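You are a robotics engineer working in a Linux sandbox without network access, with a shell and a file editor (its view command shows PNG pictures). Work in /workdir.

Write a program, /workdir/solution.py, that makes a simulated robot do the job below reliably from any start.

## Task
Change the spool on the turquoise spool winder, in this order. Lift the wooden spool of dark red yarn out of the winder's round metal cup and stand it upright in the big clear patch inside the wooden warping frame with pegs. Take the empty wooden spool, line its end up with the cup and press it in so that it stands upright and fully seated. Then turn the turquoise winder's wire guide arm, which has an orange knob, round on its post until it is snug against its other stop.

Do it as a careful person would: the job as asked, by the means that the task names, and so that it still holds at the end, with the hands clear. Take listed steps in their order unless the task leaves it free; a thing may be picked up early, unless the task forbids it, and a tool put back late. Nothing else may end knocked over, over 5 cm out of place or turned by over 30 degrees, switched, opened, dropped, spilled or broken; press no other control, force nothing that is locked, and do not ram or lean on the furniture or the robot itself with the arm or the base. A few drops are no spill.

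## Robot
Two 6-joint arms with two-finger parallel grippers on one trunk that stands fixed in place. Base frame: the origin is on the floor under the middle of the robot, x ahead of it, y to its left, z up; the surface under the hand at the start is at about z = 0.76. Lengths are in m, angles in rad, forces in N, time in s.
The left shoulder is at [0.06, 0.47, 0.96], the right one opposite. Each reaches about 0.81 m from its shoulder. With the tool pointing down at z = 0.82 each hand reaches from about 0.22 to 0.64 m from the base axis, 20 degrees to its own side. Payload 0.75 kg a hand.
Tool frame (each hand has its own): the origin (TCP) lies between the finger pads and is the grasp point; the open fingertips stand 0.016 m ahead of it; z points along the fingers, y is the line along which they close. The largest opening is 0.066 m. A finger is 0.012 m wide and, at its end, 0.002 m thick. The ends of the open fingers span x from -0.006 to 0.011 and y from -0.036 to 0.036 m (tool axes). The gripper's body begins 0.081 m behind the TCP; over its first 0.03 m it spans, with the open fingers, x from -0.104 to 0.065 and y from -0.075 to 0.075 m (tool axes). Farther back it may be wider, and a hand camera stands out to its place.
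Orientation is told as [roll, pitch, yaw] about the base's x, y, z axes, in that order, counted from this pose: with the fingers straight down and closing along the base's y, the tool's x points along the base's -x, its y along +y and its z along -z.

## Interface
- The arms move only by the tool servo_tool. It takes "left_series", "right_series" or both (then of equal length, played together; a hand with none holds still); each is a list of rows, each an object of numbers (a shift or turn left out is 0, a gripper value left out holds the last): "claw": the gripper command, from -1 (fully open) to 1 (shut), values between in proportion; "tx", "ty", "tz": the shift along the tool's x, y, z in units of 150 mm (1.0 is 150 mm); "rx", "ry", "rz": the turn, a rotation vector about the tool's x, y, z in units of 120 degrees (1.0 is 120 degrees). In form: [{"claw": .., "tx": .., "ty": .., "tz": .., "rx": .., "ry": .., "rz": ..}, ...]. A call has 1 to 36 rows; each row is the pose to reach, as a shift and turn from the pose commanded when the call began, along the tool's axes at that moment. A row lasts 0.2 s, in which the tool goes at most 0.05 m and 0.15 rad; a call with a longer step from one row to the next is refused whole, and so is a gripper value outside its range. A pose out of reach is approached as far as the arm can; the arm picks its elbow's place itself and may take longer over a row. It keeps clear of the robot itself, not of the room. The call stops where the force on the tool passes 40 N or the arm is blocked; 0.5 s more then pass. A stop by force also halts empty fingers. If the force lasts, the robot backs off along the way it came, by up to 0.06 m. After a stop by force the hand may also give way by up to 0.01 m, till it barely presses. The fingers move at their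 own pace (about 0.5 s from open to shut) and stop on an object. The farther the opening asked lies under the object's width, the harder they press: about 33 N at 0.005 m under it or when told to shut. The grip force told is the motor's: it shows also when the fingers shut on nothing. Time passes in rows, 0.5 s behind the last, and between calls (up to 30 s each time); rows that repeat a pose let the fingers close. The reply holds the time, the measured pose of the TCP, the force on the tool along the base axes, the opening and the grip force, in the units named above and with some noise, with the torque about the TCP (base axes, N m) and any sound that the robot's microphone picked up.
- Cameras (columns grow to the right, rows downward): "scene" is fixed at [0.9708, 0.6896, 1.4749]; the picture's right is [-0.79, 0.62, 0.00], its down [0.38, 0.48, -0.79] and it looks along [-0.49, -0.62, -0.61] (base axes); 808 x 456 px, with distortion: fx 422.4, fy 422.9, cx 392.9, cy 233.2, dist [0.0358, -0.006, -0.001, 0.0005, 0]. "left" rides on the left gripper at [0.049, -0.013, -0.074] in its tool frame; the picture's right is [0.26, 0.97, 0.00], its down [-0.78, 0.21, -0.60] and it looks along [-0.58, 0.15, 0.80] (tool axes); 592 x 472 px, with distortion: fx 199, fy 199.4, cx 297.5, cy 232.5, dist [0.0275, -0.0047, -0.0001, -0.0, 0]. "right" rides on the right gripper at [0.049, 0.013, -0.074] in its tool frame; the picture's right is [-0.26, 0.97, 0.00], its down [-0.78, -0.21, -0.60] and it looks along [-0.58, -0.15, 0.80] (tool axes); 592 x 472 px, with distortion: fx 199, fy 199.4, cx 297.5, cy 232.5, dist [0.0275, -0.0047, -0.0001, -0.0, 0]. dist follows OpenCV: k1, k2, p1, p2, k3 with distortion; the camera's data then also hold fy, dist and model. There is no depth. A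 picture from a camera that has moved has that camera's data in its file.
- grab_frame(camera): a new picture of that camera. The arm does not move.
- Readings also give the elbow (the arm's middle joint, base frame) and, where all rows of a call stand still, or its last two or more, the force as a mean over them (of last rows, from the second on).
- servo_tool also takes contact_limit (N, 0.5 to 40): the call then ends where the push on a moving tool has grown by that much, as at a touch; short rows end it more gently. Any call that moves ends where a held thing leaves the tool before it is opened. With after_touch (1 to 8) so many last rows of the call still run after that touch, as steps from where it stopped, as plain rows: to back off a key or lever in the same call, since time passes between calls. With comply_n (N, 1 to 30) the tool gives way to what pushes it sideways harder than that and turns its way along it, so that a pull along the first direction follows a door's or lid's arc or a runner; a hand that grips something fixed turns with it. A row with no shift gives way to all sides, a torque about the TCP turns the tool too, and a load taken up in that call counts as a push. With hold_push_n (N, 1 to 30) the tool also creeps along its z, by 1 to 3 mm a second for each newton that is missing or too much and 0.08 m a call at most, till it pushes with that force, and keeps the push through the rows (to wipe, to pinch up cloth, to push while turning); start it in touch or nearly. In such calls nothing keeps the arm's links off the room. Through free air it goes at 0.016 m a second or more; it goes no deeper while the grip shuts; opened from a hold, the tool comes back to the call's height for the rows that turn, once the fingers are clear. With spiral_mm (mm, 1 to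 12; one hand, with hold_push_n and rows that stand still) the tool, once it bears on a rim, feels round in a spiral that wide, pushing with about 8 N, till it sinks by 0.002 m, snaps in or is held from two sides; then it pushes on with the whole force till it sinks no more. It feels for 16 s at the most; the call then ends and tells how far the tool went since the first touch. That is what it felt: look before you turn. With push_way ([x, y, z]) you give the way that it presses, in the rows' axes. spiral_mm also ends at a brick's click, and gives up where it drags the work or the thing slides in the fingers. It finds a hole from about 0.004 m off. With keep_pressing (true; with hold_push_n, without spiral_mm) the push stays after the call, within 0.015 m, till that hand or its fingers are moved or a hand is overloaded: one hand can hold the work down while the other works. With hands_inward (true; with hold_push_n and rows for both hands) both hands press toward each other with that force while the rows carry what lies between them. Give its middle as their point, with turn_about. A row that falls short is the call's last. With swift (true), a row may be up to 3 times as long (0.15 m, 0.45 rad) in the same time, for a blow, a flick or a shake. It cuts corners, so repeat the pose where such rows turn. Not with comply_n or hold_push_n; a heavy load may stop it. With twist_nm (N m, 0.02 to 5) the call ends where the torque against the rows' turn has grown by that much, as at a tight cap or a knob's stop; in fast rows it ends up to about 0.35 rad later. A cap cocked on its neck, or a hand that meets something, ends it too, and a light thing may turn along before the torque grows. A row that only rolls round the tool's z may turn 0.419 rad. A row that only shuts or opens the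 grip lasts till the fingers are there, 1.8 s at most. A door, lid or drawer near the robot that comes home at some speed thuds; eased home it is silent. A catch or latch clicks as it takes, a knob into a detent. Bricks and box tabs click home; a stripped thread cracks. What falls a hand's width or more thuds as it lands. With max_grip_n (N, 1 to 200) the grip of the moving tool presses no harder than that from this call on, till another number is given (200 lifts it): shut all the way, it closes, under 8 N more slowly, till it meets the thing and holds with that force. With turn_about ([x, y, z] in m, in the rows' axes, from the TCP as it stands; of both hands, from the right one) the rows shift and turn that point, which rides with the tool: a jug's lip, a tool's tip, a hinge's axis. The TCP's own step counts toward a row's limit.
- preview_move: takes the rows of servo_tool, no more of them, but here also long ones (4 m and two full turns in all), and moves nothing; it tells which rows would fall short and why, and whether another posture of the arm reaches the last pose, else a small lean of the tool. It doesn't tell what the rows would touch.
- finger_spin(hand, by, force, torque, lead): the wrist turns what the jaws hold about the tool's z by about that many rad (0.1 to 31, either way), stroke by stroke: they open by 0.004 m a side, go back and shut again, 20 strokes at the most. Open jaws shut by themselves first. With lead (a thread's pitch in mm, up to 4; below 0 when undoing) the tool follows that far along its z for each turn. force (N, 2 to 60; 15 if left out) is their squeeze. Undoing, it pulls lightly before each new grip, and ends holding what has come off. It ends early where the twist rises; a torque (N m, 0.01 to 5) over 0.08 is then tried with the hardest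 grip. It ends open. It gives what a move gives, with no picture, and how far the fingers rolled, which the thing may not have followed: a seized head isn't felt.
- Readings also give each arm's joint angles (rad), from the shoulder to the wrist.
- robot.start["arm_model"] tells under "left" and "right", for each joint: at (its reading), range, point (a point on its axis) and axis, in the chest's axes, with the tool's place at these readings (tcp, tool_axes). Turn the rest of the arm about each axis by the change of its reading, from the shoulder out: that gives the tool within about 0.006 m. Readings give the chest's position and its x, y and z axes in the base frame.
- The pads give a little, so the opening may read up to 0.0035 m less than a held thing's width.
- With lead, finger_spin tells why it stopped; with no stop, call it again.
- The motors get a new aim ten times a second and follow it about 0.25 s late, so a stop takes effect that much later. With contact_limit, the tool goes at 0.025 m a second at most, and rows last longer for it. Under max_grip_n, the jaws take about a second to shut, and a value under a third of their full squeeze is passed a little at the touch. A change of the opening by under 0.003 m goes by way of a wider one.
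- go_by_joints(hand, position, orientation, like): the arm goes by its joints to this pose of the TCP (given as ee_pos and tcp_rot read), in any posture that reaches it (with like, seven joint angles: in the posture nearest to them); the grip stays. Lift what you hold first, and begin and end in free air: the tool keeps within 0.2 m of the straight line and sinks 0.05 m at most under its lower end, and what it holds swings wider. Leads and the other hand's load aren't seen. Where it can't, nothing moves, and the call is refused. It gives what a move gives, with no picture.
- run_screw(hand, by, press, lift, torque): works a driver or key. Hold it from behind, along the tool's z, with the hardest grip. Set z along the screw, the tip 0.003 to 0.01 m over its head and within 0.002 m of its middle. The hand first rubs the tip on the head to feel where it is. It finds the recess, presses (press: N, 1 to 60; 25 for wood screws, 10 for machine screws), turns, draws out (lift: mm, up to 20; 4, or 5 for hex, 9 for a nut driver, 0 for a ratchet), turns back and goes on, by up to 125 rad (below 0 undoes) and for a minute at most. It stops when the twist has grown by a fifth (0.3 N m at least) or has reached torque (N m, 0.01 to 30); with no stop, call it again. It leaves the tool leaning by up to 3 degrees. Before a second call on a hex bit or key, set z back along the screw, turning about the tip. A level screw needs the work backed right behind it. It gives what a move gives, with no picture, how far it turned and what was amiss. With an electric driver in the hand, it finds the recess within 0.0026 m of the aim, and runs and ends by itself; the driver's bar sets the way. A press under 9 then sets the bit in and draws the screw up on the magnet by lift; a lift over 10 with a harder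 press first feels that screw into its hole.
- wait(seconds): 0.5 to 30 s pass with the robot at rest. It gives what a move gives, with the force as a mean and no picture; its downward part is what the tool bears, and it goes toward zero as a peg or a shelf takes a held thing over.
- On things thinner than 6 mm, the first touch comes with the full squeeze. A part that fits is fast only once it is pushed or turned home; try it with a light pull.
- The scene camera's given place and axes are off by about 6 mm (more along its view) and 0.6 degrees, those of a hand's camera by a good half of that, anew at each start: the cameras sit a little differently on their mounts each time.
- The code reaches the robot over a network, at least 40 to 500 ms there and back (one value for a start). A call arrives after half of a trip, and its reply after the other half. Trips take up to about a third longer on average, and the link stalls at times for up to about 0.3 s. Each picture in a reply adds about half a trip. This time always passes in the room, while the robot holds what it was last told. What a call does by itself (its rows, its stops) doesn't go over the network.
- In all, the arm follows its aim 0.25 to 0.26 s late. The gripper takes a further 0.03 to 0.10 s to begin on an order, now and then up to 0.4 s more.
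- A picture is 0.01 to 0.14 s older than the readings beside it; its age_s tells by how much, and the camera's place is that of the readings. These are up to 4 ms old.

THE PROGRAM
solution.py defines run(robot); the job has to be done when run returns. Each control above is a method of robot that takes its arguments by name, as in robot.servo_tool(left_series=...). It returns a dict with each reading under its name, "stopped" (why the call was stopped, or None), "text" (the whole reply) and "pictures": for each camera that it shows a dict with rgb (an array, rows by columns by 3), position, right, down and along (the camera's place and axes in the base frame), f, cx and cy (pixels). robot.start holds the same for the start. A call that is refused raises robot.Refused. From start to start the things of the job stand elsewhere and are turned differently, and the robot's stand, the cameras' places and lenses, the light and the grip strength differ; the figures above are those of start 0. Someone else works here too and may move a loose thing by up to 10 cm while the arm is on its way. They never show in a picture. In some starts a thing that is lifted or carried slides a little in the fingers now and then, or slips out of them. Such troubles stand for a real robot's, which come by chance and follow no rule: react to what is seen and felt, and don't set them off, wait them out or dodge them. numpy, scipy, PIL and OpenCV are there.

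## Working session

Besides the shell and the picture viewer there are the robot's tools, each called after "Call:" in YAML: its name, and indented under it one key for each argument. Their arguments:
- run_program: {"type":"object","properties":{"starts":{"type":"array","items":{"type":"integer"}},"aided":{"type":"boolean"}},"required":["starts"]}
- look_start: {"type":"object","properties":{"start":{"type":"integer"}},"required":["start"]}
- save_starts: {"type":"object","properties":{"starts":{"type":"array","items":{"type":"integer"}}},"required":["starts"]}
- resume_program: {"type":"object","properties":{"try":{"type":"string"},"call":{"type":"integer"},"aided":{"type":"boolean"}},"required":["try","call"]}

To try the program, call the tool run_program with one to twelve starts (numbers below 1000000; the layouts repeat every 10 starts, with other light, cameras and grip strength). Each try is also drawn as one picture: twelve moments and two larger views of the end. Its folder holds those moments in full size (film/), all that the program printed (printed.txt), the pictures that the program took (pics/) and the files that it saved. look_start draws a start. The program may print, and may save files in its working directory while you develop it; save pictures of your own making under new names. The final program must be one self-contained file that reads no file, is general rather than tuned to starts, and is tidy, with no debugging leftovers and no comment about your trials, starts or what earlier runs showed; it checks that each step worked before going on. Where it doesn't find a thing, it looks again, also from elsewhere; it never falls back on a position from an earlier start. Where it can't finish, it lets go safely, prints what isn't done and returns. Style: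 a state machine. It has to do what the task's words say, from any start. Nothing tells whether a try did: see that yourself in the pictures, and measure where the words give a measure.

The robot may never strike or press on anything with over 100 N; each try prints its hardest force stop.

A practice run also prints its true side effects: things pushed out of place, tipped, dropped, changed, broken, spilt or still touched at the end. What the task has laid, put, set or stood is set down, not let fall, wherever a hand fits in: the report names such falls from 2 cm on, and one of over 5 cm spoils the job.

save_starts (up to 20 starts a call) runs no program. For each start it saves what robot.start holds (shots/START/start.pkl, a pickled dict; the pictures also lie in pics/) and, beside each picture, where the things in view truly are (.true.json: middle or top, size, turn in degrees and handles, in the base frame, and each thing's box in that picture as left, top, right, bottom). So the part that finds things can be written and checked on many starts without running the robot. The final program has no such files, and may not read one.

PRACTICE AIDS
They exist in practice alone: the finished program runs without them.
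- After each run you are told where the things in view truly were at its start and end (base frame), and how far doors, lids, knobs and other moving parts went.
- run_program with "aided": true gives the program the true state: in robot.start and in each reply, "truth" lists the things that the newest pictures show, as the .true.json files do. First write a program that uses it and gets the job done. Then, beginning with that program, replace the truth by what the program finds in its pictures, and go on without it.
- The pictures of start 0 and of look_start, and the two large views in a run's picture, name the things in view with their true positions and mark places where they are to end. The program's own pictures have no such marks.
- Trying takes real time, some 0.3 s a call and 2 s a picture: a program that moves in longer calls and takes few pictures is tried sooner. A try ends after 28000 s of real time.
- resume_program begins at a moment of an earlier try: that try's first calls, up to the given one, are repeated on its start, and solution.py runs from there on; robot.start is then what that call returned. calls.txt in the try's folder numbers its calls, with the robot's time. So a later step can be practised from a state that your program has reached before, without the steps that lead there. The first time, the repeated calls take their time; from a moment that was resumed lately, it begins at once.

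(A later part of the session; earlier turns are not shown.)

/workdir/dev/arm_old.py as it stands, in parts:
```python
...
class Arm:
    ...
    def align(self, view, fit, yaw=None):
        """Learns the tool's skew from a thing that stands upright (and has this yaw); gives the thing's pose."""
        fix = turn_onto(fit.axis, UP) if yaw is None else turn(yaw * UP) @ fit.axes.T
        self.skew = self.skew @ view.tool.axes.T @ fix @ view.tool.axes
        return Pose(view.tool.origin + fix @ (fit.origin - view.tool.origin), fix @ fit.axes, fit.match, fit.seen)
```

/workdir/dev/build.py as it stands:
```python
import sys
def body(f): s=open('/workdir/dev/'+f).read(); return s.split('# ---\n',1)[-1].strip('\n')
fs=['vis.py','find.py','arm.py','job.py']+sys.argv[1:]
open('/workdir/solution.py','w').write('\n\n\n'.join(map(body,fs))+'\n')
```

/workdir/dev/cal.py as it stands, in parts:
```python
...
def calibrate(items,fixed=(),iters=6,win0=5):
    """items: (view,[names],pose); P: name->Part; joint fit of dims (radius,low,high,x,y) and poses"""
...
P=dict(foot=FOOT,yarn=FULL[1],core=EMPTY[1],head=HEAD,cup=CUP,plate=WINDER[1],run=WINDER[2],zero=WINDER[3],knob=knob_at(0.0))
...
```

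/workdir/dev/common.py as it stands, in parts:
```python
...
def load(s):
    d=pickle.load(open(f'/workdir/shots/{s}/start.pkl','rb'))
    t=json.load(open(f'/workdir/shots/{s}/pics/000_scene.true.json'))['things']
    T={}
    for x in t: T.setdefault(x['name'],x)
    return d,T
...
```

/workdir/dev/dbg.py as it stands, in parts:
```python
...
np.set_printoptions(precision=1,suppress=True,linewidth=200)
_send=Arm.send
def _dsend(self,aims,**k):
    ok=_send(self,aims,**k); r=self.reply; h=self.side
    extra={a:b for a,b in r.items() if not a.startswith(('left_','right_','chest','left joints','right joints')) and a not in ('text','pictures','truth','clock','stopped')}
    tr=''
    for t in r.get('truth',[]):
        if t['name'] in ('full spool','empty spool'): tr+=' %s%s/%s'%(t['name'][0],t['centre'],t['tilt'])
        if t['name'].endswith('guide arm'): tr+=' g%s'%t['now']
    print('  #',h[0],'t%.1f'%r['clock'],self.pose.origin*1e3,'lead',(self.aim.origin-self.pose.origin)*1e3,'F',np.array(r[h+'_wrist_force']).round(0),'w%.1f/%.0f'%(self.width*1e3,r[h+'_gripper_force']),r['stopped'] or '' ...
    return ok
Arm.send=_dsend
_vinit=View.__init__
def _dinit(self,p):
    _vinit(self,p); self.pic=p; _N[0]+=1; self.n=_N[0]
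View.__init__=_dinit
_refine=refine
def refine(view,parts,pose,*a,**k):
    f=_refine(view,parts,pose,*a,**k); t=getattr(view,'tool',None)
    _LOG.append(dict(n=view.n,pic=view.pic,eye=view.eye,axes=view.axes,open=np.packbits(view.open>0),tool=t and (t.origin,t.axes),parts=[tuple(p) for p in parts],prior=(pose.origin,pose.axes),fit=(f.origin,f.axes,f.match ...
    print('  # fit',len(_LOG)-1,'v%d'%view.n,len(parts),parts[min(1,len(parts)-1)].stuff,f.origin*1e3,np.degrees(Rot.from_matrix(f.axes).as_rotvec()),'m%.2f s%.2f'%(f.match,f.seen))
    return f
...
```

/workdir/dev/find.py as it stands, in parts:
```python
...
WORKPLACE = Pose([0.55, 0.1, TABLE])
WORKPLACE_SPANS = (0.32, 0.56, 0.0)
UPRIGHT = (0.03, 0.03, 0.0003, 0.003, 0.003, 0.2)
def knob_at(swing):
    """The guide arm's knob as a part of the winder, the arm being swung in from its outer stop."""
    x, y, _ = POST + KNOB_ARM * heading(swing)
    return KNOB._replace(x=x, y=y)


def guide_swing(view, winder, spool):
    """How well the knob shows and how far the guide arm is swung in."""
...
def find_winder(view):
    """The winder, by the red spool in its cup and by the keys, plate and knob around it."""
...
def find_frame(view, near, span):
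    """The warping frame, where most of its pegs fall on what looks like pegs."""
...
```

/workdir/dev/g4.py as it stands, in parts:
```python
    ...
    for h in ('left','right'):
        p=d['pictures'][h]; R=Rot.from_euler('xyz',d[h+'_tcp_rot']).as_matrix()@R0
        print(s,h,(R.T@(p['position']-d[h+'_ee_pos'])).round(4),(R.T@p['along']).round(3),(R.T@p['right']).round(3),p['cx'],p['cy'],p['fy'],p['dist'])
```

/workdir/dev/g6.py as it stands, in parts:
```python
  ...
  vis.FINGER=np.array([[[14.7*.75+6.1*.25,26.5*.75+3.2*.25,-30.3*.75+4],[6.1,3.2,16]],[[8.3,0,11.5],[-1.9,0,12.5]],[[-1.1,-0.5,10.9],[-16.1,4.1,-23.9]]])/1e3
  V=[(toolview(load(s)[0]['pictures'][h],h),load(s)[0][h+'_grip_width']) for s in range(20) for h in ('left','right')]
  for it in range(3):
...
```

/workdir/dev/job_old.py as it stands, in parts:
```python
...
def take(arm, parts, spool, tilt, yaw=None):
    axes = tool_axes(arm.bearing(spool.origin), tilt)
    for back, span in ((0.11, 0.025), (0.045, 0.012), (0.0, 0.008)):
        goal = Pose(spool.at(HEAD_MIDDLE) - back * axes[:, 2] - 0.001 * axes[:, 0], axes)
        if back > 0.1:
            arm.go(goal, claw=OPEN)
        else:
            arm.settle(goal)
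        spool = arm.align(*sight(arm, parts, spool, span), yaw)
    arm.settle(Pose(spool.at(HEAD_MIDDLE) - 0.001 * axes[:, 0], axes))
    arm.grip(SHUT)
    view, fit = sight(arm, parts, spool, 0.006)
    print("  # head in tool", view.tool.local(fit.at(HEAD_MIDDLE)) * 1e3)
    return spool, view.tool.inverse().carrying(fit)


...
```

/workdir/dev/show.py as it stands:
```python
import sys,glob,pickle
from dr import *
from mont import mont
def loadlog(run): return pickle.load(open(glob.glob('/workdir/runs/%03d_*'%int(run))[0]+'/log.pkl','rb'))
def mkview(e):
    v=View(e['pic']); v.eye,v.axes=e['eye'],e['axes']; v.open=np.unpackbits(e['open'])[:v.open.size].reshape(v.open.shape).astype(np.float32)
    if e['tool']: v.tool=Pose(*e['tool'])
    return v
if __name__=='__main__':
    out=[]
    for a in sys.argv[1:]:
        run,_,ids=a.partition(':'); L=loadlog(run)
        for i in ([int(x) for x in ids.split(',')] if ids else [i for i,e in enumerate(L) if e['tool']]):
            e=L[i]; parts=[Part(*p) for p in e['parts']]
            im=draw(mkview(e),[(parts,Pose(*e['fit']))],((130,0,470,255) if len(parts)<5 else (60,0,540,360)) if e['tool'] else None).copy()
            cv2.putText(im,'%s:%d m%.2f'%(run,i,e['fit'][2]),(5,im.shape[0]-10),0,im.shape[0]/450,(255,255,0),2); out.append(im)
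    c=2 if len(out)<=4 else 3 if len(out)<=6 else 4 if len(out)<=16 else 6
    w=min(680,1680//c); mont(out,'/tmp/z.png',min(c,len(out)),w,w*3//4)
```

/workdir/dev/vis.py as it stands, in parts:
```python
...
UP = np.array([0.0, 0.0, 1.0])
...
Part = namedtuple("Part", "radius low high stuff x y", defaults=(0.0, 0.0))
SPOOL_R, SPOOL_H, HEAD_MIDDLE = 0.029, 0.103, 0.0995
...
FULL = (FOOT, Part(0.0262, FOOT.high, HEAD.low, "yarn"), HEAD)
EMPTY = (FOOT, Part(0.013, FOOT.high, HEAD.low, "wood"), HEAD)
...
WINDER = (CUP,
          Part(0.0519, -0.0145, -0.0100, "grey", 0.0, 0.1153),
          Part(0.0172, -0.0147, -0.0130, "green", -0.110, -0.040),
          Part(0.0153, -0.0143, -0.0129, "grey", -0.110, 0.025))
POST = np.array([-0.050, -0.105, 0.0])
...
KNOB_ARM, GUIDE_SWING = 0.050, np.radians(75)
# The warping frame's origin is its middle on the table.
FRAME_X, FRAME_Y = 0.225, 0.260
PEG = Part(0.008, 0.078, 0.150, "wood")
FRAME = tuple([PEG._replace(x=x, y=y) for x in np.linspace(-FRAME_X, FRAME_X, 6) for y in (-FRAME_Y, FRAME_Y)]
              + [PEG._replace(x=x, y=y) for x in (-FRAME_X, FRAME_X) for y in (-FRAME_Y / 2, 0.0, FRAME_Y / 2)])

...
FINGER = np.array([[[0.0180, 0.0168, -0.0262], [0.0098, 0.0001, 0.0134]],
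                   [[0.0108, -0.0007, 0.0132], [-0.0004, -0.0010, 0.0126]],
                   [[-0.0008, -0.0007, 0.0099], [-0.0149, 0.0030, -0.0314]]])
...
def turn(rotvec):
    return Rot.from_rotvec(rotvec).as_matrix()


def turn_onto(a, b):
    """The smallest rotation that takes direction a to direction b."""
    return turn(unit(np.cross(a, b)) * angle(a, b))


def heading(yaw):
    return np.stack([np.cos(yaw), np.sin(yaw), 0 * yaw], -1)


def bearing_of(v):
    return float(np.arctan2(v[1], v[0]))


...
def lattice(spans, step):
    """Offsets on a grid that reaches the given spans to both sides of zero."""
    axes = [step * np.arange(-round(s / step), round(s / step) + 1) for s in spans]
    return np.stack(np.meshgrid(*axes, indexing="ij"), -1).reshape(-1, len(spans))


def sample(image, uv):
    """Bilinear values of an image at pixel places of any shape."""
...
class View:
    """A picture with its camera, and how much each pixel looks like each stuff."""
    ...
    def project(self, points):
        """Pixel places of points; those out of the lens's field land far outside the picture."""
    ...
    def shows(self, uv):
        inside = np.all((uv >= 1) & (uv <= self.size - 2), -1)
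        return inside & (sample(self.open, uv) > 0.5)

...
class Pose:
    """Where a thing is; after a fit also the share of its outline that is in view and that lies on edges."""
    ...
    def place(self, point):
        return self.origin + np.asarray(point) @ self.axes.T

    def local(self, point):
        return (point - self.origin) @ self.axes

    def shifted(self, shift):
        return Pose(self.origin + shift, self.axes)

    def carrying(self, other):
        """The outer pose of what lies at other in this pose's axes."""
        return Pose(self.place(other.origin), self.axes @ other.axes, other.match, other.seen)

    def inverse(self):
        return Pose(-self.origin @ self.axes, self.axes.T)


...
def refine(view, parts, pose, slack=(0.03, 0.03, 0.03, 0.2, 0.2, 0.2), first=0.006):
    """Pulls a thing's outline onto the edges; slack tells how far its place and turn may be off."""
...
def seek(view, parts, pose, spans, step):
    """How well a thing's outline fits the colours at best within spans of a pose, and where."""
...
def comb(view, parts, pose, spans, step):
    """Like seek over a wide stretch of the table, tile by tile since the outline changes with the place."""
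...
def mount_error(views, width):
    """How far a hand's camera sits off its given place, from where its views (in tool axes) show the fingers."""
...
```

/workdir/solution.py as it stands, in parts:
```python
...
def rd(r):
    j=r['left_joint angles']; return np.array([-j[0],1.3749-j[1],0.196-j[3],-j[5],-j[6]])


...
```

View /tmp/z.png

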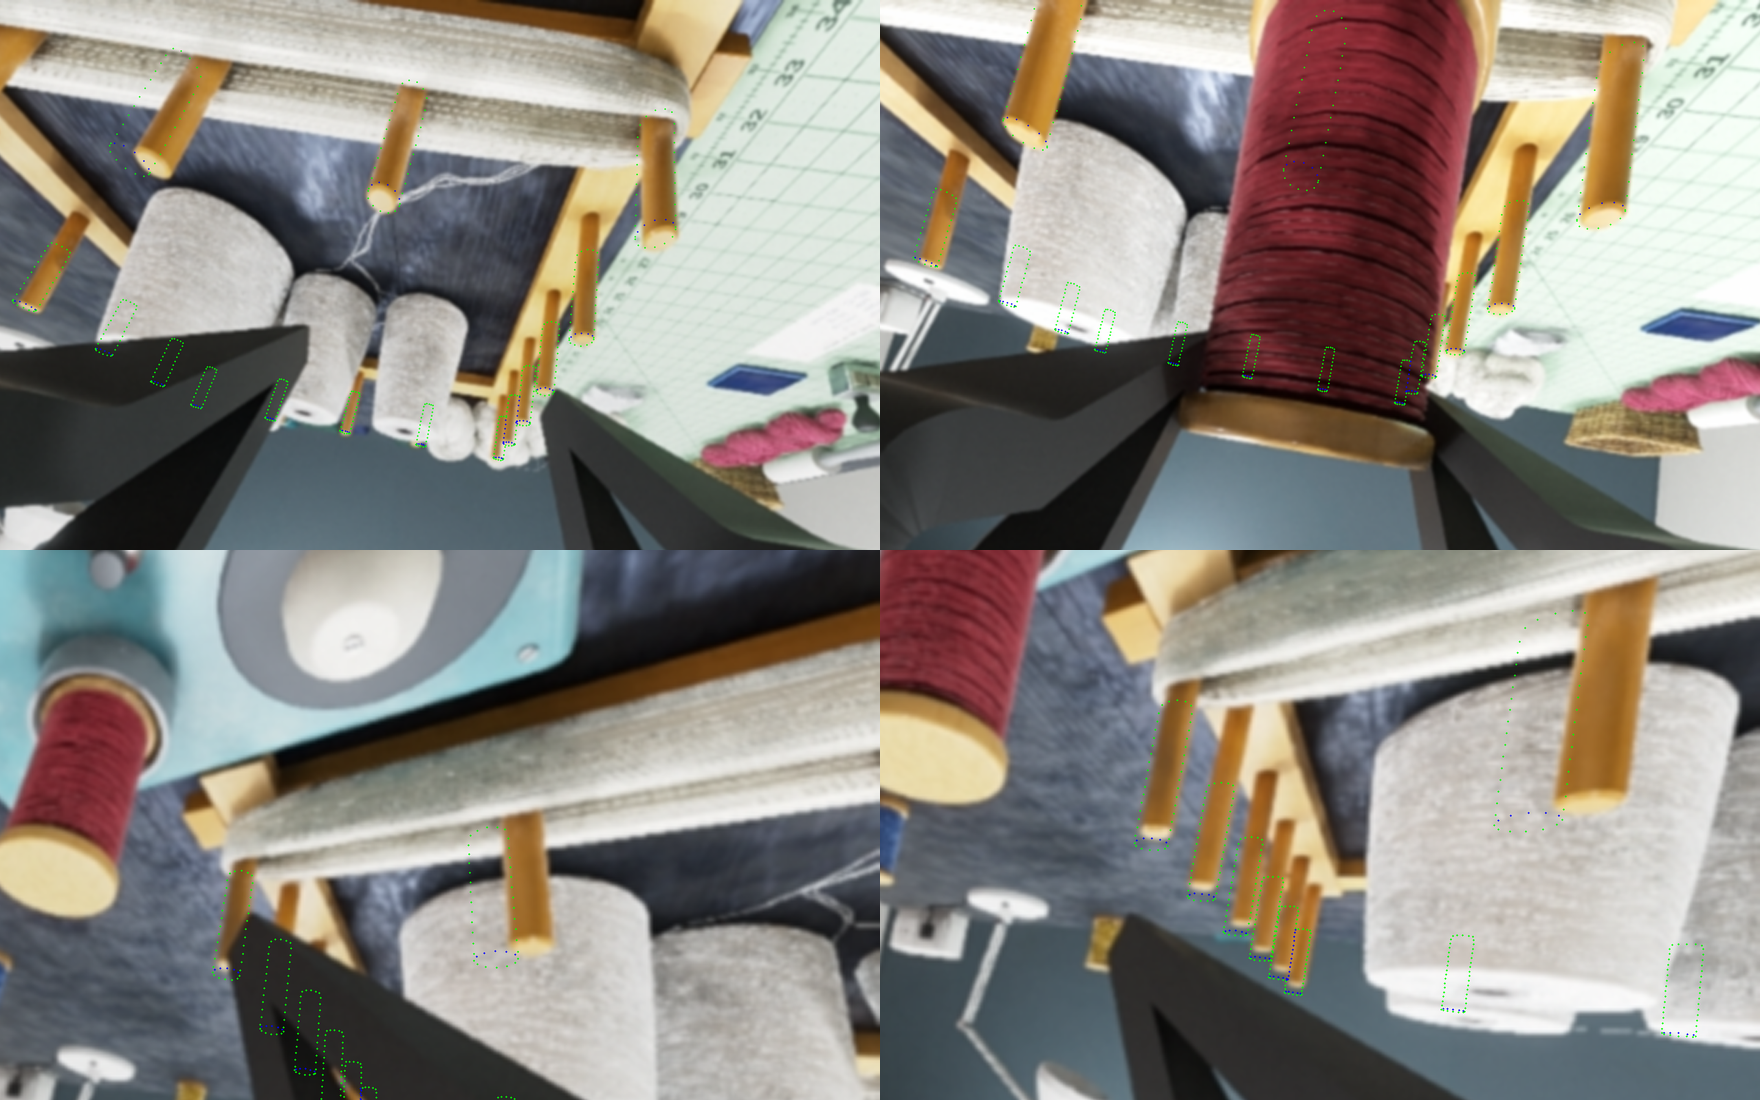

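```bash
cd /workdir/dev; export OMP_NUM_THREADS=1; cat > t5.py <<'E'
from cal import *
from common import load
L=loadlog(4)
for i,p in enumerate(FRAME): P['p%d'%i]=p._replace(x=p.x+0.371,y=(p.y if abs(p.y)>0.2 else p.y*0.12/0.13)+0.28,low=0.0,high=0.068)
ns=['p%d'%i for i in range(len(FRAME))]; items=[]; ex=[]
for s in range(20):
    d,T=load(s); v=View(d['pictures']['scene']); c=np.array(T['spool winder chuck']['top']); e=np.array(T['empty spool']['centre'])-c
    es=[]
    for k,p in enumerate(EMPTY): P['e%d_%d'%(s,k)]=p._replace(x=e[0],y=e[1],low=p.low-.076,high=p.high-.076); es.append('e%d_%d'%(s,k))
    ex+=es; n=F+W+es; sc,w=seek(v,[P[a] for a in n],Pose(c),(0.04,0.04,0),0.002)
    w=refine(v,[P[a] for a in n+ns],w,(.01,.01,.01,.01,.01,.01)); items.append([v,n+ns,w])
for i in (2,4,5,20,24):
    v=mkview(L[i]); n=(F if i<10 else [])+W; items.append([v,n+ns,refine(v,[P[a] for a in n],Pose(*L[i]['fit']))])
v=mkview(L[3]); items.append([v,ns,refine(v,[P[a] for a in ns],Pose(*L[3]['fit']).carrying(Pose([-.371,-.28,.074])),first=0.012)])
import io,contextlib
b=io.StringIO()
with contextlib.redirect_stdout(b): calibrate(items,fixed=F+W+ex+['core']+[(a,'l') for a in ns],iters=14,win0=7)
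print('\n'.join(l for l in b.getvalue().splitlines() if l.startswith('p'))); print('\n'.join(b.getvalue().splitlines()[-6:]))
E
python3 t5.py
```

```text
plate [ 51.9 -14.5 -10.    0.  115.3]
p0 [  7.7  -0.   69.7 146.5  21.4]
p1 [  7.5  -0.   70.6 145.3 540.7]
p2 [  7.7  -0.   70.2 233.9  21. ]
p3 [  7.5  -0.   71.2 234.6 539.3]
p4 [  7.6  -0.   70.7 325.8  23.6]
p5 [  7.6  -0.   71.4 326.  538.7]
p6 [  7.7  -0.   71.2 416.2  20.8]
p7 [  7.4  -0.   72.9 414.  538. ]
p8 [  7.7  -0.   71.8 504.   21.8]
p9 [  7.4   0.   73.2 500.8 538.9]
p10 [  7.7  -0.   72.7 596.7  21.5]
p11 [  7.2  -0.   73.7 593.7 539.4]
p12 [  7.7  -0.   69.9 145.6 163.6]
p13 [  7.7  -0.   70.5 145.9 279. ]
p14 [  7.7  -0.   70.3 145.6 399. ]
p15 [  7.6  -0.   73.8 595.3 169.7]
p16 [  7.7  -0.   73.1 592.6 284.2]
p17 [  7.6  -0.   73.9 589.8 404. ]
[488.8 -69.6 826.9] [ 5.  -3.9 -4.9] m0.84
[476.3 -85.4 828.1] [ 0.2  0.3 -2.8] m0.64
[476.7 -83.1 827.4] [0.5 1.1 0.5] m0.72
[472.4 -73.1 828.7] [ 1.1  4.2 -3.3] m0.36
[470.6 -80.5 820.8] [ 1.1  1.8 -1.1] m0.75
[467.3 -81.2 833.2] [-0.2  1.1 -1.5] m0.70
```

```bash
cd /workdir/dev; export OMP_NUM_THREADS=1
python3 - <<'E'
s=open('vis.py').read()
s=s.replace('FRAME_X, FRAME_Y = 0.225, 0.260','FRAME_X, FRAME_Y = 0.225, 0.259')
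s=s.replace('PEG = Part(0.008, 0.078, 0.150, "wood")','PEG = Part(0.0077, 0.078, 0.1465, "wood")')
s=s.replace('(-FRAME_Y / 2, 0.0, FRAME_Y / 2)','(-0.118, 0.0, 0.118)')
open('vis.py','w').write(s)
E
cat > t6.py <<'E'
from common import *
from find import *
np.set_printoptions(precision=2,suppress=True,linewidth=200)
for s in range(20):
    d,T=load(s); v=View(d['pictures']['scene']); c=np.array(T['spool winder chuck']['top'])
    sc,f=find_frame(v,np.array([0.8,0.2,0]),0.3); o=[]
    light=cv2.erode(v.rgb.min(-1),np.ones((3,3),np.uint8))
    for sx,sy in ((-1,1),(-1,-1),(1,1),(1,-1)):
        p=f.place(np.array([sx*0.101,sy*0.12,0.05])+lattice((0.06,0.07,0.04),0.01)); uv=v.project(p); k=v.shows(uv)
        o.append(np.mean(np.where(k,sample(light,uv),1)))
    print(s,round(sc,2),(f.origin-c)[:2]*1e3,np.array(o))
E
python3 t6.py
```

```text
0 0.58 [370. 280.] [0.28 0.48 0.87 0.74]
1 0.55 [375. 275.] [0.3  0.51 0.86 0.72]
2 0.57 [355. 250.] [0.23 0.4  0.76 0.64]
3 0.57 [375. 275.] [0.42 0.47 0.74 0.75]
4 0.59 [360. 270.] [0.28 0.48 0.79 0.66]
5 0.62 [385. 295.] [0.44 0.33 0.69 0.56]
6 0.53 [370. 275.] [0.22 0.48 0.98 0.76]
7 0.49 [375. 270.] [0.24 0.47 0.98 0.74]
8 0.55 [360. 280.] [0.26 0.46 0.71 0.6 ]
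9 0.5 [385. 285.] [0.27 0.51 1.   0.8 ]
10 0.69 [360. 295.] [0.41 0.5  0.64 0.81]
11 0.78 [375. 265.] [0.34 0.45 0.68 0.63]
12 0.48 [385. 290.] [0.3  0.53 1.   0.78]
13 0.73 [375. 290.] [0.44 0.4  0.62 0.77]
14 0.66 [375. 265.] [0.33 0.37 0.61 0.6 ]
15 0.58 [375. 280.] [0.35 0.5  0.74 0.77]
16 0.61 [370. 290.] [0.24 0.39 0.7  0.51]
17 0.4 [370. 280.] [0.23 0.51 0.97 0.83]
18 0.55 [380. 270.] [0.2  0.37 0.84 0.64]
19 0.56 [370. 270.] [0.27 0.46 0.82 0.77]
```

```bash
cd /workdir/dev; cat > arm.py <<'E'
from vis import *
# ---
# A stance is a hand's place, its tilt from straight down away from the shoulder, and its roll, all as read.
# Such poses need five joints only: waist, shoulder, elbow, wrist and roll.
SHOULDER = {"left": np.array([0.06, 0.47, 0.96]), "right": np.array([0.06, -0.47, 0.96])}
LINKS = np.array([0.3059, 0.3000, 0.1997])
EASY_REACH = 0.574
STIFFNESS = np.array([43.0, 230.0, 230.0, 37.0, 10.0])
FINGERS_DOWN = np.diag([-1.0, 1.0, -1.0])
OPENING = 0.066
OPEN, SHUT = -1.0, 1.0


def stance(point, tilt=0.0, roll=0.0):
    return np.r_[point, tilt, roll]


def up_in_tool(tilt):
    """Where up is, in the axes of a tool that has this tilt and closes level."""
    return np.array([-np.sin(tilt), 0.0, -np.cos(tilt)])


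def claw_for(width):
    return 1 - 2 * width / OPENING


def step_between(a, b):
    """Shift and rotation vector from pose a to pose b, in the axes of a."""
    return a.local(b.origin), Rot.from_matrix(a.axes.T @ b.axes).as_rotvec()


class Stopped(Exception):
    """The robot has ended a move early."""


class Arm:
    """One arm with its camera. It leads its soft joints by their sag and friction."""

    def __init__(self, robot, side):
        self.robot, self.side, self.shoulder = robot, side, SHOULDER[side]
        self.reply = robot.start
        self.posture = robot.start[side + "_joint angles"]
        self.command = None
        self.trim = np.zeros((2, 5))
        self.skew = np.eye(3)
        view = View(robot.grab_frame(camera=side)["pictures"][side])
        self.mount = self.reading.inverse().carrying(Pose(view.eye, Rot.from_matrix(view.axes.T).as_matrix()))
        self.mount_error = np.zeros(3)

    @property
    def reading(self):
        axes = Rot.from_euler("xyz", self.reply[self.side + "_tcp_rot"]).as_matrix() @ FINGERS_DOWN
        return Pose(self.reply[self.side + "_ee_pos"], axes)

    @property
    def pose(self):
        """The tool's true pose, as far as the pictures have told it."""
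        return Pose(self.reading.origin, self.reading.axes @ self.skew)

    @property
    def stance(self):
        tool = self.reading
        axes = turn(-bearing_of(tool.origin - self.shoulder) * UP) @ tool.axes
        return stance(tool.origin, np.arctan2(axes[0, 2], -axes[2, 2]), np.arctan2(axes[1, 0], axes[1, 1]))

    @property
    def width(self):
        return self.reply[self.side + "_grip_width"]

    @property
    def clicked(self):
        return "click" in str(self.reply.get("heard"))

    def outward(self, point):
        return heading(bearing_of(point[:3] - self.shoulder))

    def wrist(self, goal):
        """How far out and up from the shoulder the wrist is in a stance."""
        offset = goal[:3] - self.shoulder
        return np.hypot(*offset[:2]) - LINKS[2] * np.sin(goal[3]), offset[2] + LINKS[2] * np.cos(goal[3])

    def joints(self, goal):
        (out, up), (upper, fore, _) = self.wrist(goal), LINKS
        bend = np.arccos(np.clip((out ** 2 + up ** 2 - upper ** 2 - fore ** 2) / (2 * upper * fore), -0.97, 0.97))
        lift = np.arctan2(up, out) + np.arctan2(fore * np.sin(bend), upper + fore * np.cos(bend))
        return np.array([bearing_of(goal[:3] - self.shoulder), lift, -bend, goal[3] - np.pi / 2 - lift + bend, goal[4]])

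    def tool(self, joints):
        slopes = np.cumsum(joints[1:4])
        origin = self.shoulder + heading(joints[0]) * (LINKS @ np.cos(slopes)) + UP * (LINKS @ np.sin(slopes))
        pitch = turn([0, -slopes[2] - np.pi / 2, 0])
        return Pose(origin, turn(joints[0] * UP) @ pitch @ FINGERS_DOWN @ turn(joints[4] * UP))

    def reachable(self, goal):
        """The stance, drawn in as far as it takes to keep the elbow bent."""
        out, up = self.wrist(goal)
        excess = out - np.sqrt(max(EASY_REACH ** 2 - up ** 2, 0.01))
        return goal - stance(max(excess, 0.0) * self.outward(goal))

    def putting(self, point, up, inner=np.zeros(3)):
        """The stance that puts an inner point of the tool at a point, with the tool's direction up upright."""
        x, y, z = self.skew @ up
        goal = stance(point, np.arccos(-z), np.arctan2(y, -x))
        for _ in range(4):
            goal[:3] = point - self.tool(self.joints(goal)).axes @ self.skew @ inner
        return goal

    def lead(self, goal, way):
        """How far each joint's command must be ahead for it to go this way (from -1 to 1; at 0 it rests)."""
        stretch = np.hypot(*(goal[:2] - self.shoulder[:2])) - 0.5
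        down, up = self.trim + [[-0.0035, 0.026 * stretch, -0.003, -0.0025, -0.01],
                                [0.0028, 0.038 + 0.086 * stretch, 0.016, 0.0105, 0.01]]
        return (up + down) / 2 + way * np.maximum(up - down, 0) / 2

    def anchor(self):
        """Gives the arm a command that is known, at the place where it stands."""
        command = self.joints(self.stance) + self.lead(self.stance, 0.0)
        tool = self.tool(command)
        self.reply = self.robot.go_by_joints(
            hand=self.side, position=tool.origin.tolist(), like=self.posture,
            orientation=Rot.from_matrix(tool.axes @ FINGERS_DOWN).as_euler("xyz").tolist())
        self.command = command

    def send(self, commands, claw=None, **options):
        """Plays joint commands one after the other, in rows as short as the robot asks."""
        if self.command is None:
            self.anchor()
        path = [self.command]
        for command in commands:
            shift, spin = step_between(self.tool(path[-1]), self.tool(command))
            count = int(max(np.linalg.norm(shift) / 0.045, np.linalg.norm(spin) / 0.135)) + 1
            path += list(np.linspace(path[-1], command, count + 1)[1:])
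        for first in range(1, len(path), 36):
            rows = []
            for command in path[first:first + 36]:
                shift, spin = step_between(self.tool(self.command), self.tool(command))
                values = np.r_[shift / 0.15, spin / np.radians(120), [] if claw is None else claw]
                rows.append(dict(zip(("tx", "ty", "tz", "rx", "ry", "rz", "claw"), values.tolist())))
            self.reply = self.robot.servo_tool(**{self.side + "_series": rows}, **options)
            self.command = command
            if self.reply["stopped"] or "out of reach" in self.reply["text"]:
                self.command = None
                raise Stopped(self.reply["stopped"] or "out of reach")

    def go(self, *goals, pace=0.03, free=True, **options):
        """Moves through stances along straight lines; where it ends in free air, the miss trims the lead."""
        path = [self.stance]
        for goal in goals:
            change = goal - path[-1]
            count = int(max(np.linalg.norm(change[:3]) / pace, np.abs(change[3:]).max() / 0.1)) + 1
            path += list(np.linspace(path[-1], goal, count + 1)[1:])
        joints = np.array([self.joints(goal) for goal in path])
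        ways = np.clip(np.diff(joints, axis=0) / 0.0005, -1, 1)
        commands = [q + self.lead(goal, way) for q, goal, way in zip(joints[1:], path[1:], ways)]
        self.send(commands + commands[-1:] * 2 + [joints[-1] + self.lead(goal, 0.0)], **options)
        if free:
            miss = np.clip(joints[-1] - self.joints(self.stance), -0.006, 0.006)
            self.trim = np.clip(self.trim + 0.8 * miss * [ways[-1] == -1, ways[-1] == 1], -0.015, 0.015)

    def settle(self, goal, within=0.001, pace=0.015):
        """Goes to a stance and corrects till the tool is that near to it."""
        for _ in range(5):
            self.go(goal, pace=pace)
            if np.linalg.norm((goal - self.stance) * [1, 1, 0.6, 0.08, 0.06]) < within:
                break

    def travel(self, goal, height, **options):
        """Goes to a stance by way of a height that clears everything."""
        over = [self.reachable(s + stance(max(height - s[2], 0.0) * UP)) for s in (self.stance, goal)]
        self.go(*over, goal, **options)

    def rest(self, rows=1, **options):
        """Stays where it is without pushing."""
        self.send([self.joints(self.stance) + self.lead(self.stance, 0.0)] * rows, **options)

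    def press(self, force):
        """Pushes on what the hand touches with about this force, and keeps pushing."""
        joints = self.joints(self.stance)
        torque = np.array([self.tool(joints + step).origin - self.tool(joints).origin
                           for step in 1e-5 * np.eye(5)]) @ force / 1e-5
        lead = self.lead(self.stance, np.sign(torque) * [0, 1, 0, 0, 0])
        self.send([joints + lead + share * torque / STIFFNESS for share in (0.25, 0.5, 0.75, 1, 1)])

    def look(self, masked=True):
        """A picture of this hand's camera, placed by the true tool pose; masked leaves the fingers out."""
        view = View(self.robot.grab_frame(camera=self.side)["pictures"][self.side])
        read = Pose(view.eye, Rot.from_matrix(view.axes.T).as_matrix()).carrying(self.mount.inverse())
        view.tool = Pose(read.origin, read.axes @ self.skew)
        camera = view.tool.carrying(self.mount.shifted(self.mount_error))
        view.eye, view.axes = camera.origin, camera.axes.T
        corners = np.r_[FINGER.reshape(-1, 3), [[-0.022, 0.005, -0.06], [0.022, 0.025, -0.045], [0.0, 0.03, -0.06]]]
        for side in (-1, 1) if masked else ():
            uv = view.project(view.tool.place((corners + [0, self.width / 2, 0]) * [1, side, 1]))
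            cv2.fillConvexPoly(view.open, cv2.convexHull(np.clip(uv, -3000, 3000).astype(np.int32)), 0)
        view.open = cv2.erode(view.open, np.ones((5, 5), np.uint8))
        return view

    def calibrate(self):
        """Finds where the camera really sits, from the open fingers; tells whether they showed."""
        view = self.look()
        view.eye, view.axes = self.mount.origin, self.mount.axes.T
        error, score = mount_error([view], self.width)
        if score > 0.4:
            self.mount_error = error
        return score > 0.4

    def align(self, view, fit, yaw=None):
        """Learns the tool's skew from a thing that stands upright (and has this yaw); gives the thing's pose."""
        fix = turn_onto(fit.axis, UP) if yaw is None else turn(yaw * UP) @ fit.axes.T
        self.skew = self.skew @ view.tool.axes.T @ fix @ view.tool.axes
        return Pose(view.tool.origin + fix @ (fit.origin - view.tool.origin), fix @ fit.axes, fit.match, fit.seen)
E
cat > job.py <<'E'
from find import *
from arm import *
# ---
def sight(arm, parts, guess, span, view=None):
    view = view or arm.look()
    score, pose = seek(view, parts, guess, (span, span, min(span, 0.02)), span / 8)
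    return view, refine(view, parts, pose)


def take(arm, parts, spool, tilt, yaw=None):
    up = up_in_tool(tilt)
    for back, span in ((0.11, 0.025), (0.045, 0.012), (0.0, 0.008)):
        goal = arm.putting(spool.at(HEAD_MIDDLE), up, np.array([0.001, 0, back - 0.003]))
        if back > 0.1:
            arm.travel(goal, 1.02, claw=OPEN)
        else:
            arm.settle(goal, 0.002)
        spool = arm.align(*sight(arm, parts, spool, span), yaw)
    arm.settle(arm.putting(spool.at(HEAD_MIDDLE), up, np.array([0.001, 0, -0.003])))
    arm.rest(3, claw=SHUT)
    return spool, rehold(arm, parts[:3], arm.pose.inverse().carrying(spool))


def rehold(arm, parts, hold):
    view = arm.look(False)
    view, fit = sight(arm, parts, view.tool.carrying(hold), 0.01, view)
    hold = view.tool.inverse().carrying(fit)
    print("  # head in tool", hold.at(HEAD_MIDDLE) * 1e3, np.degrees(hold.axis))
    return hold


def run(robot):
    left, right = Arm(robot, "left"), Arm(robot, "right")
    scene = View(robot.start["pictures"]["scene"])
    _, _, winder = find_winder(scene)
    _, frame = find_frame(scene, np.array([0.8, 0.2, 0]), 0.3)
    empty = max((refine(scene, EMPTY, p, UPRIGHT) for s, p in comb(scene, EMPTY, WORKPLACE, WORKPLACE_SPANS, 0.005) if s > 0.45), key=lambda f: f.match)
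    yaw = bearing_of(winder.axes[:, 0])
    tilt = np.radians(50)
    right.go(stance([0.29, -0.52, 1.1]))
    left.go(stance(winder.at(0.18) - 0.13 * left.outward(winder.origin), np.radians(30)))
    left.calibrate()
    whole = FULL + WINDER + (knob_at(0.0),)
    near = left.align(*sight(left, whole, winder, 0.05), yaw)
    shift = (near.origin - winder.origin) * [1, 1, 0]
    frame, empty = frame.shifted(shift), empty.shifted(shift)
    patch = frame.place([-FRAME_X + 0.139, FRAME_Y - 0.14, 0])
    left.go(stance(patch + 0.3 * UP - 0.2 * left.outward(patch), np.radians(25)))
    frame = left.align(*sight(left, FRAME, frame, 0.03), bearing_of(frame.axes[:, 0]))
    patch = frame.place([-FRAME_X + 0.139, FRAME_Y - 0.14, 0])
    print("patch", patch * 1e3)
    cup, hold = take(left, whole, near, tilt, yaw)
    foot = lambda point: left.putting(point, hold.axis, hold.origin)
    skew_cup = left.skew
    left.go(left.stance + stance(0.03 * UP), pace=0.005)
    hold = rehold(left, FULL, hold)
    out = left.outward(patch)
    left.travel(foot(patch + 0.175 * UP - 0.085 * out), 1.03, pace=0.025)
    hold = rehold(left, FULL, hold)
    left.go(foot(patch + 0.07 * UP), foot(patch + 0.035 * UP), pace=0.015)
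    hold = rehold(left, FULL, hold)
    left.settle(foot(patch + 0.02 * UP), 0.002)
    for k in range(10):
        goal = foot(patch + (0.016 - 0.004 * k) * UP)
        left.go(goal, free=False)
        if left.stance[2] - goal[2] > 0.005: break
    hold = rehold(left, FULL, hold)
    left.rest()
    left.rest(3, claw=OPEN)
    hold = rehold(left, FULL, hold)
    s = left.stance
    left.go(s + stance(0.07 * UP), s + stance(0.16 * UP - 0.1 * out, -0.2), pace=0.02)
    sight(left, FULL, Pose(patch), 0.02)
    spot, hold = take(left, EMPTY, empty, tilt)
    left.go(left.stance + stance(0.03 * UP), pace=0.01)
    hold = rehold(left, EMPTY, hold)
    left.skew = skew_cup
    right.go(stance(cup.at(0.16) - 0.13 * right.outward(cup.origin), np.radians(20)))
    right.calibrate()
    w = right.align(*sight(right, WINDER + (knob_at(0.0),), cup, 0.03), yaw)
    left.travel(foot(cup.at(0.045)), 1.0, pace=0.025)
    hold = rehold(left, EMPTY, hold)
    def watch():
        view, a = sight(right, WINDER + (knob_at(0.0),), w, 0.006)
        view, b = sight(right, EMPTY, left.pose.carrying(hold).shifted(w.origin - cup.origin), 0.012, view)
        print("  # WATCH", a.local(b.origin) * 1e3, np.degrees(b.axis @ a.axes)[:2], "left says", (left.pose.carrying(hold).origin - cup.origin) * 1e3)
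    left.settle(foot(cup.at(0.024)))
    hold = rehold(left, EMPTY, hold)
    watch()
    for k in range(10):
        goal = foot(cup.at(0.02 - 0.004 * k))
        left.go(goal, free=False)
        if left.stance[2] - goal[2] > 0.005: break
    watch()
    for f in (5, 12):
        left.press(-f * UP)
    watch()
    hold = rehold(left, EMPTY, hold)
    left.rest()
    left.rest(3, claw=OPEN)
    watch()
    left.go(left.stance - stance(0.11 * left.pose.axes[:, 2]), pace=0.015)
    whole = EMPTY + WINDER + (knob_at(0.0),)
    sight(left, whole, cup, 0.01)
    left.go(stance([0.32, 0.25, 1.08], 0.4))
    at = lambda a, up=0.0: stance(w.place(POST + KNOB_ARM * heading(a) + (0.094 + up) * UP), 0.0, bearing_of(w.place(POST + KNOB_ARM * heading(a)) - right.shoulder) - yaw - a)
    right.travel(at(0.0, 0.05), 1.0, claw=claw_for(0.045))
    w = right.align(*sight(right, whole, w, 0.01), yaw)
    right.settle(at(0.0, 0.03))
    right.settle(at(0.0))
    sight(right, whole, w, 0.01)
    right.rest(3, claw=SHUT, max_grip_n=12)
    right.go(*[at(a) for a in np.radians(np.arange(5, 66, 5))], free=False)
    for a in (70, 75, 80, 85):
        right.go(at(np.radians(a)), free=False)
    right.rest(3, claw=claw_for(0.04))
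    right.go(right.stance + stance(0.07 * UP), pace=0.012)
    sight(right, EMPTY + WINDER + (knob_at(GUIDE_SWING),), w, 0.01)
    right.go(stance(cup.at(0.18) - 0.15 * right.outward(cup.origin), np.radians(10)), claw=OPEN)
    view, w = sight(right, EMPTY + WINDER, w, 0.01)
    print("guide", guide_swing(view, w, EMPTY))
E
python3 - <<'E'
s=open('/workdir/dev/dbg.py').read()
a=s.index('_send=Arm.send'); b=s.index('_vinit=View')
s=s[:a]+'''_send=Arm.send
def _line(self,what):
    r=self.reply; h=self.side
    extra={a:b for a,b in r.items() if not a.startswith(('left_','right_','chest','left joints','right joints')) and a not in ('text','pictures','truth','clock','stopped')}
    tr=''
    for t in r.get('truth',[]):
        if t['name'] in ('full spool','empty spool') and np.linalg.norm(self.pose.origin-t['centre'])<0.15: tr+=' %s%s/%s'%(t['name'][0],np.round(np.array(t['centre'])*1e3).astype(int),t['tilt'])
        if t['name'].endswith('guide arm') and h=='right': tr+=' g%s'%t['now']
    g=getattr(self,'_goal',None); self._goal=None; k=np.array([1e3,1e3,1e3,57.3,57.3])
    print('  #',h[0],what,'t%.1f'%r['clock'],self.stance*k,'' if g is None else 'miss %s'%((self.stance-g)*k),'F',np.array(r[h+'_wrist_force']).round().astype(int),'w%.1f/%.0f'%(self.width*1e3,r[h+'_gripper_force']),r['stopped'] or '',extra or '',tr)
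def _dsend(self,*a,**k):
    import sys
    try: return _send(self,*a,**k)
    finally: _line(self,sys._getframe(1).f_code.co_name)
Arm.send=_dsend
_go=Arm.go
def _dgo(self,*g,**k):
    self._goal=g[-1]; return _go(self,*g,**k)
Arm.go=_dgo
'''+s[b:]
open('/workdir/dev/dbg.py','w').write(s)
E
python3 build.py dbg.py; python3 -c "import ast;ast.parse(open('/workdir/solution.py').read())"
```

```text
(no output)
```

Call:
run_program:
  starts: [0]
  aided: true

```text
start 0: the program ran to its end; ended at 192 s after 107 calls; force stops 0; side effects: none; picture: runs/006_start0/film.png
truly, at the start (base frame, m): full spool middle [0.48, -0.08, 0.887], turned -90.0 degrees; space inside the warping board top [0.75, 0.32, 0.76], turned -90.0 degrees; empty spool middle [0.391, 0.205, 0.811], turned -180.0 degrees; spool winder chuck top [0.48, -0.08, 0.836], turned -90.0 degrees; spool winder guide arm middle [0.455, -0.185, 0.89], turned to 0.0 degrees (shut 0.0, open 75.0); spool winder run key middle [0.37, -0.12, 0.824], slid to -0.0 (shut 0.0, open 0.002); counter zero key middle [0.37, -0.055, 0.824], slid to -0.0 (shut 0.0, open 0.002); spool winder chuck middle [0.48, -0.08, 0.835], turned to -0.0 degrees (shut 0.0, open 360.0); spool winder middle [0.44, -0.05, 0.808], turned -90.0 degrees
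truly, at the end (base frame, m): full spool middle [0.752, 0.32, 0.812], turned -49.0 degrees; space inside the warping board top [0.75, 0.32, 0.76], turned -90.0 degrees; empty spool middle [0.481, -0.081, 0.887], turned 161.0 degrees; spool winder chuck top [0.48, -0.08, 0.836], turned -90.0 degrees; spool winder guide arm middle [0.437, -0.161, 0.89], turned to 75.0 degrees (shut 0.0, open 75.0); spool winder run key middle [0.37, -0.12, 0.824], slid to -0.0 (shut 0.0, open 0.002); counter zero key middle [0.37, -0.055, 0.824], slid to -0.0 (shut 0.0, open 0.002); spool winder chuck middle [0.48, -0.08, 0.835], turned to 1.8 degrees (shut 0.0, open 360.0); spool winder middle [0.44, -0.05, 0.808], turned -90.0 degrees; spool winder cord middle [0.479, -0.358, 0.769]; taut yarn hank middle [0.626, 0.2, 0.813], turned -90.0 degrees; spool winder plug middle [0.623, -0.42, 0.78], turned -88.0 degrees
truly, parts that move: spool winder guide arm turns from 0 (shut) to 75 (open) degrees: 0 at the start, 0 to 75 on the way, 75 at the end; spool winder run key slides from 0 (shut) to 2 (open) mm: -0 at the start, -0 to -0 on the way, -0 at the end; counter zero key slides from 0 (shut) to 2 (open) mm: -0 at the start, -0 to -0 on the way, -0 at the end; spool winder chuck turns from 0 (shut) to 360 (open) degrees: -0 at the start, -2.1 to 1.9 on the way, 1.8 at the end
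patch [749.1 309.8 766.5]
guide (np.float64(0.3719805231634176), np.float64(1.3439035240356338))
```

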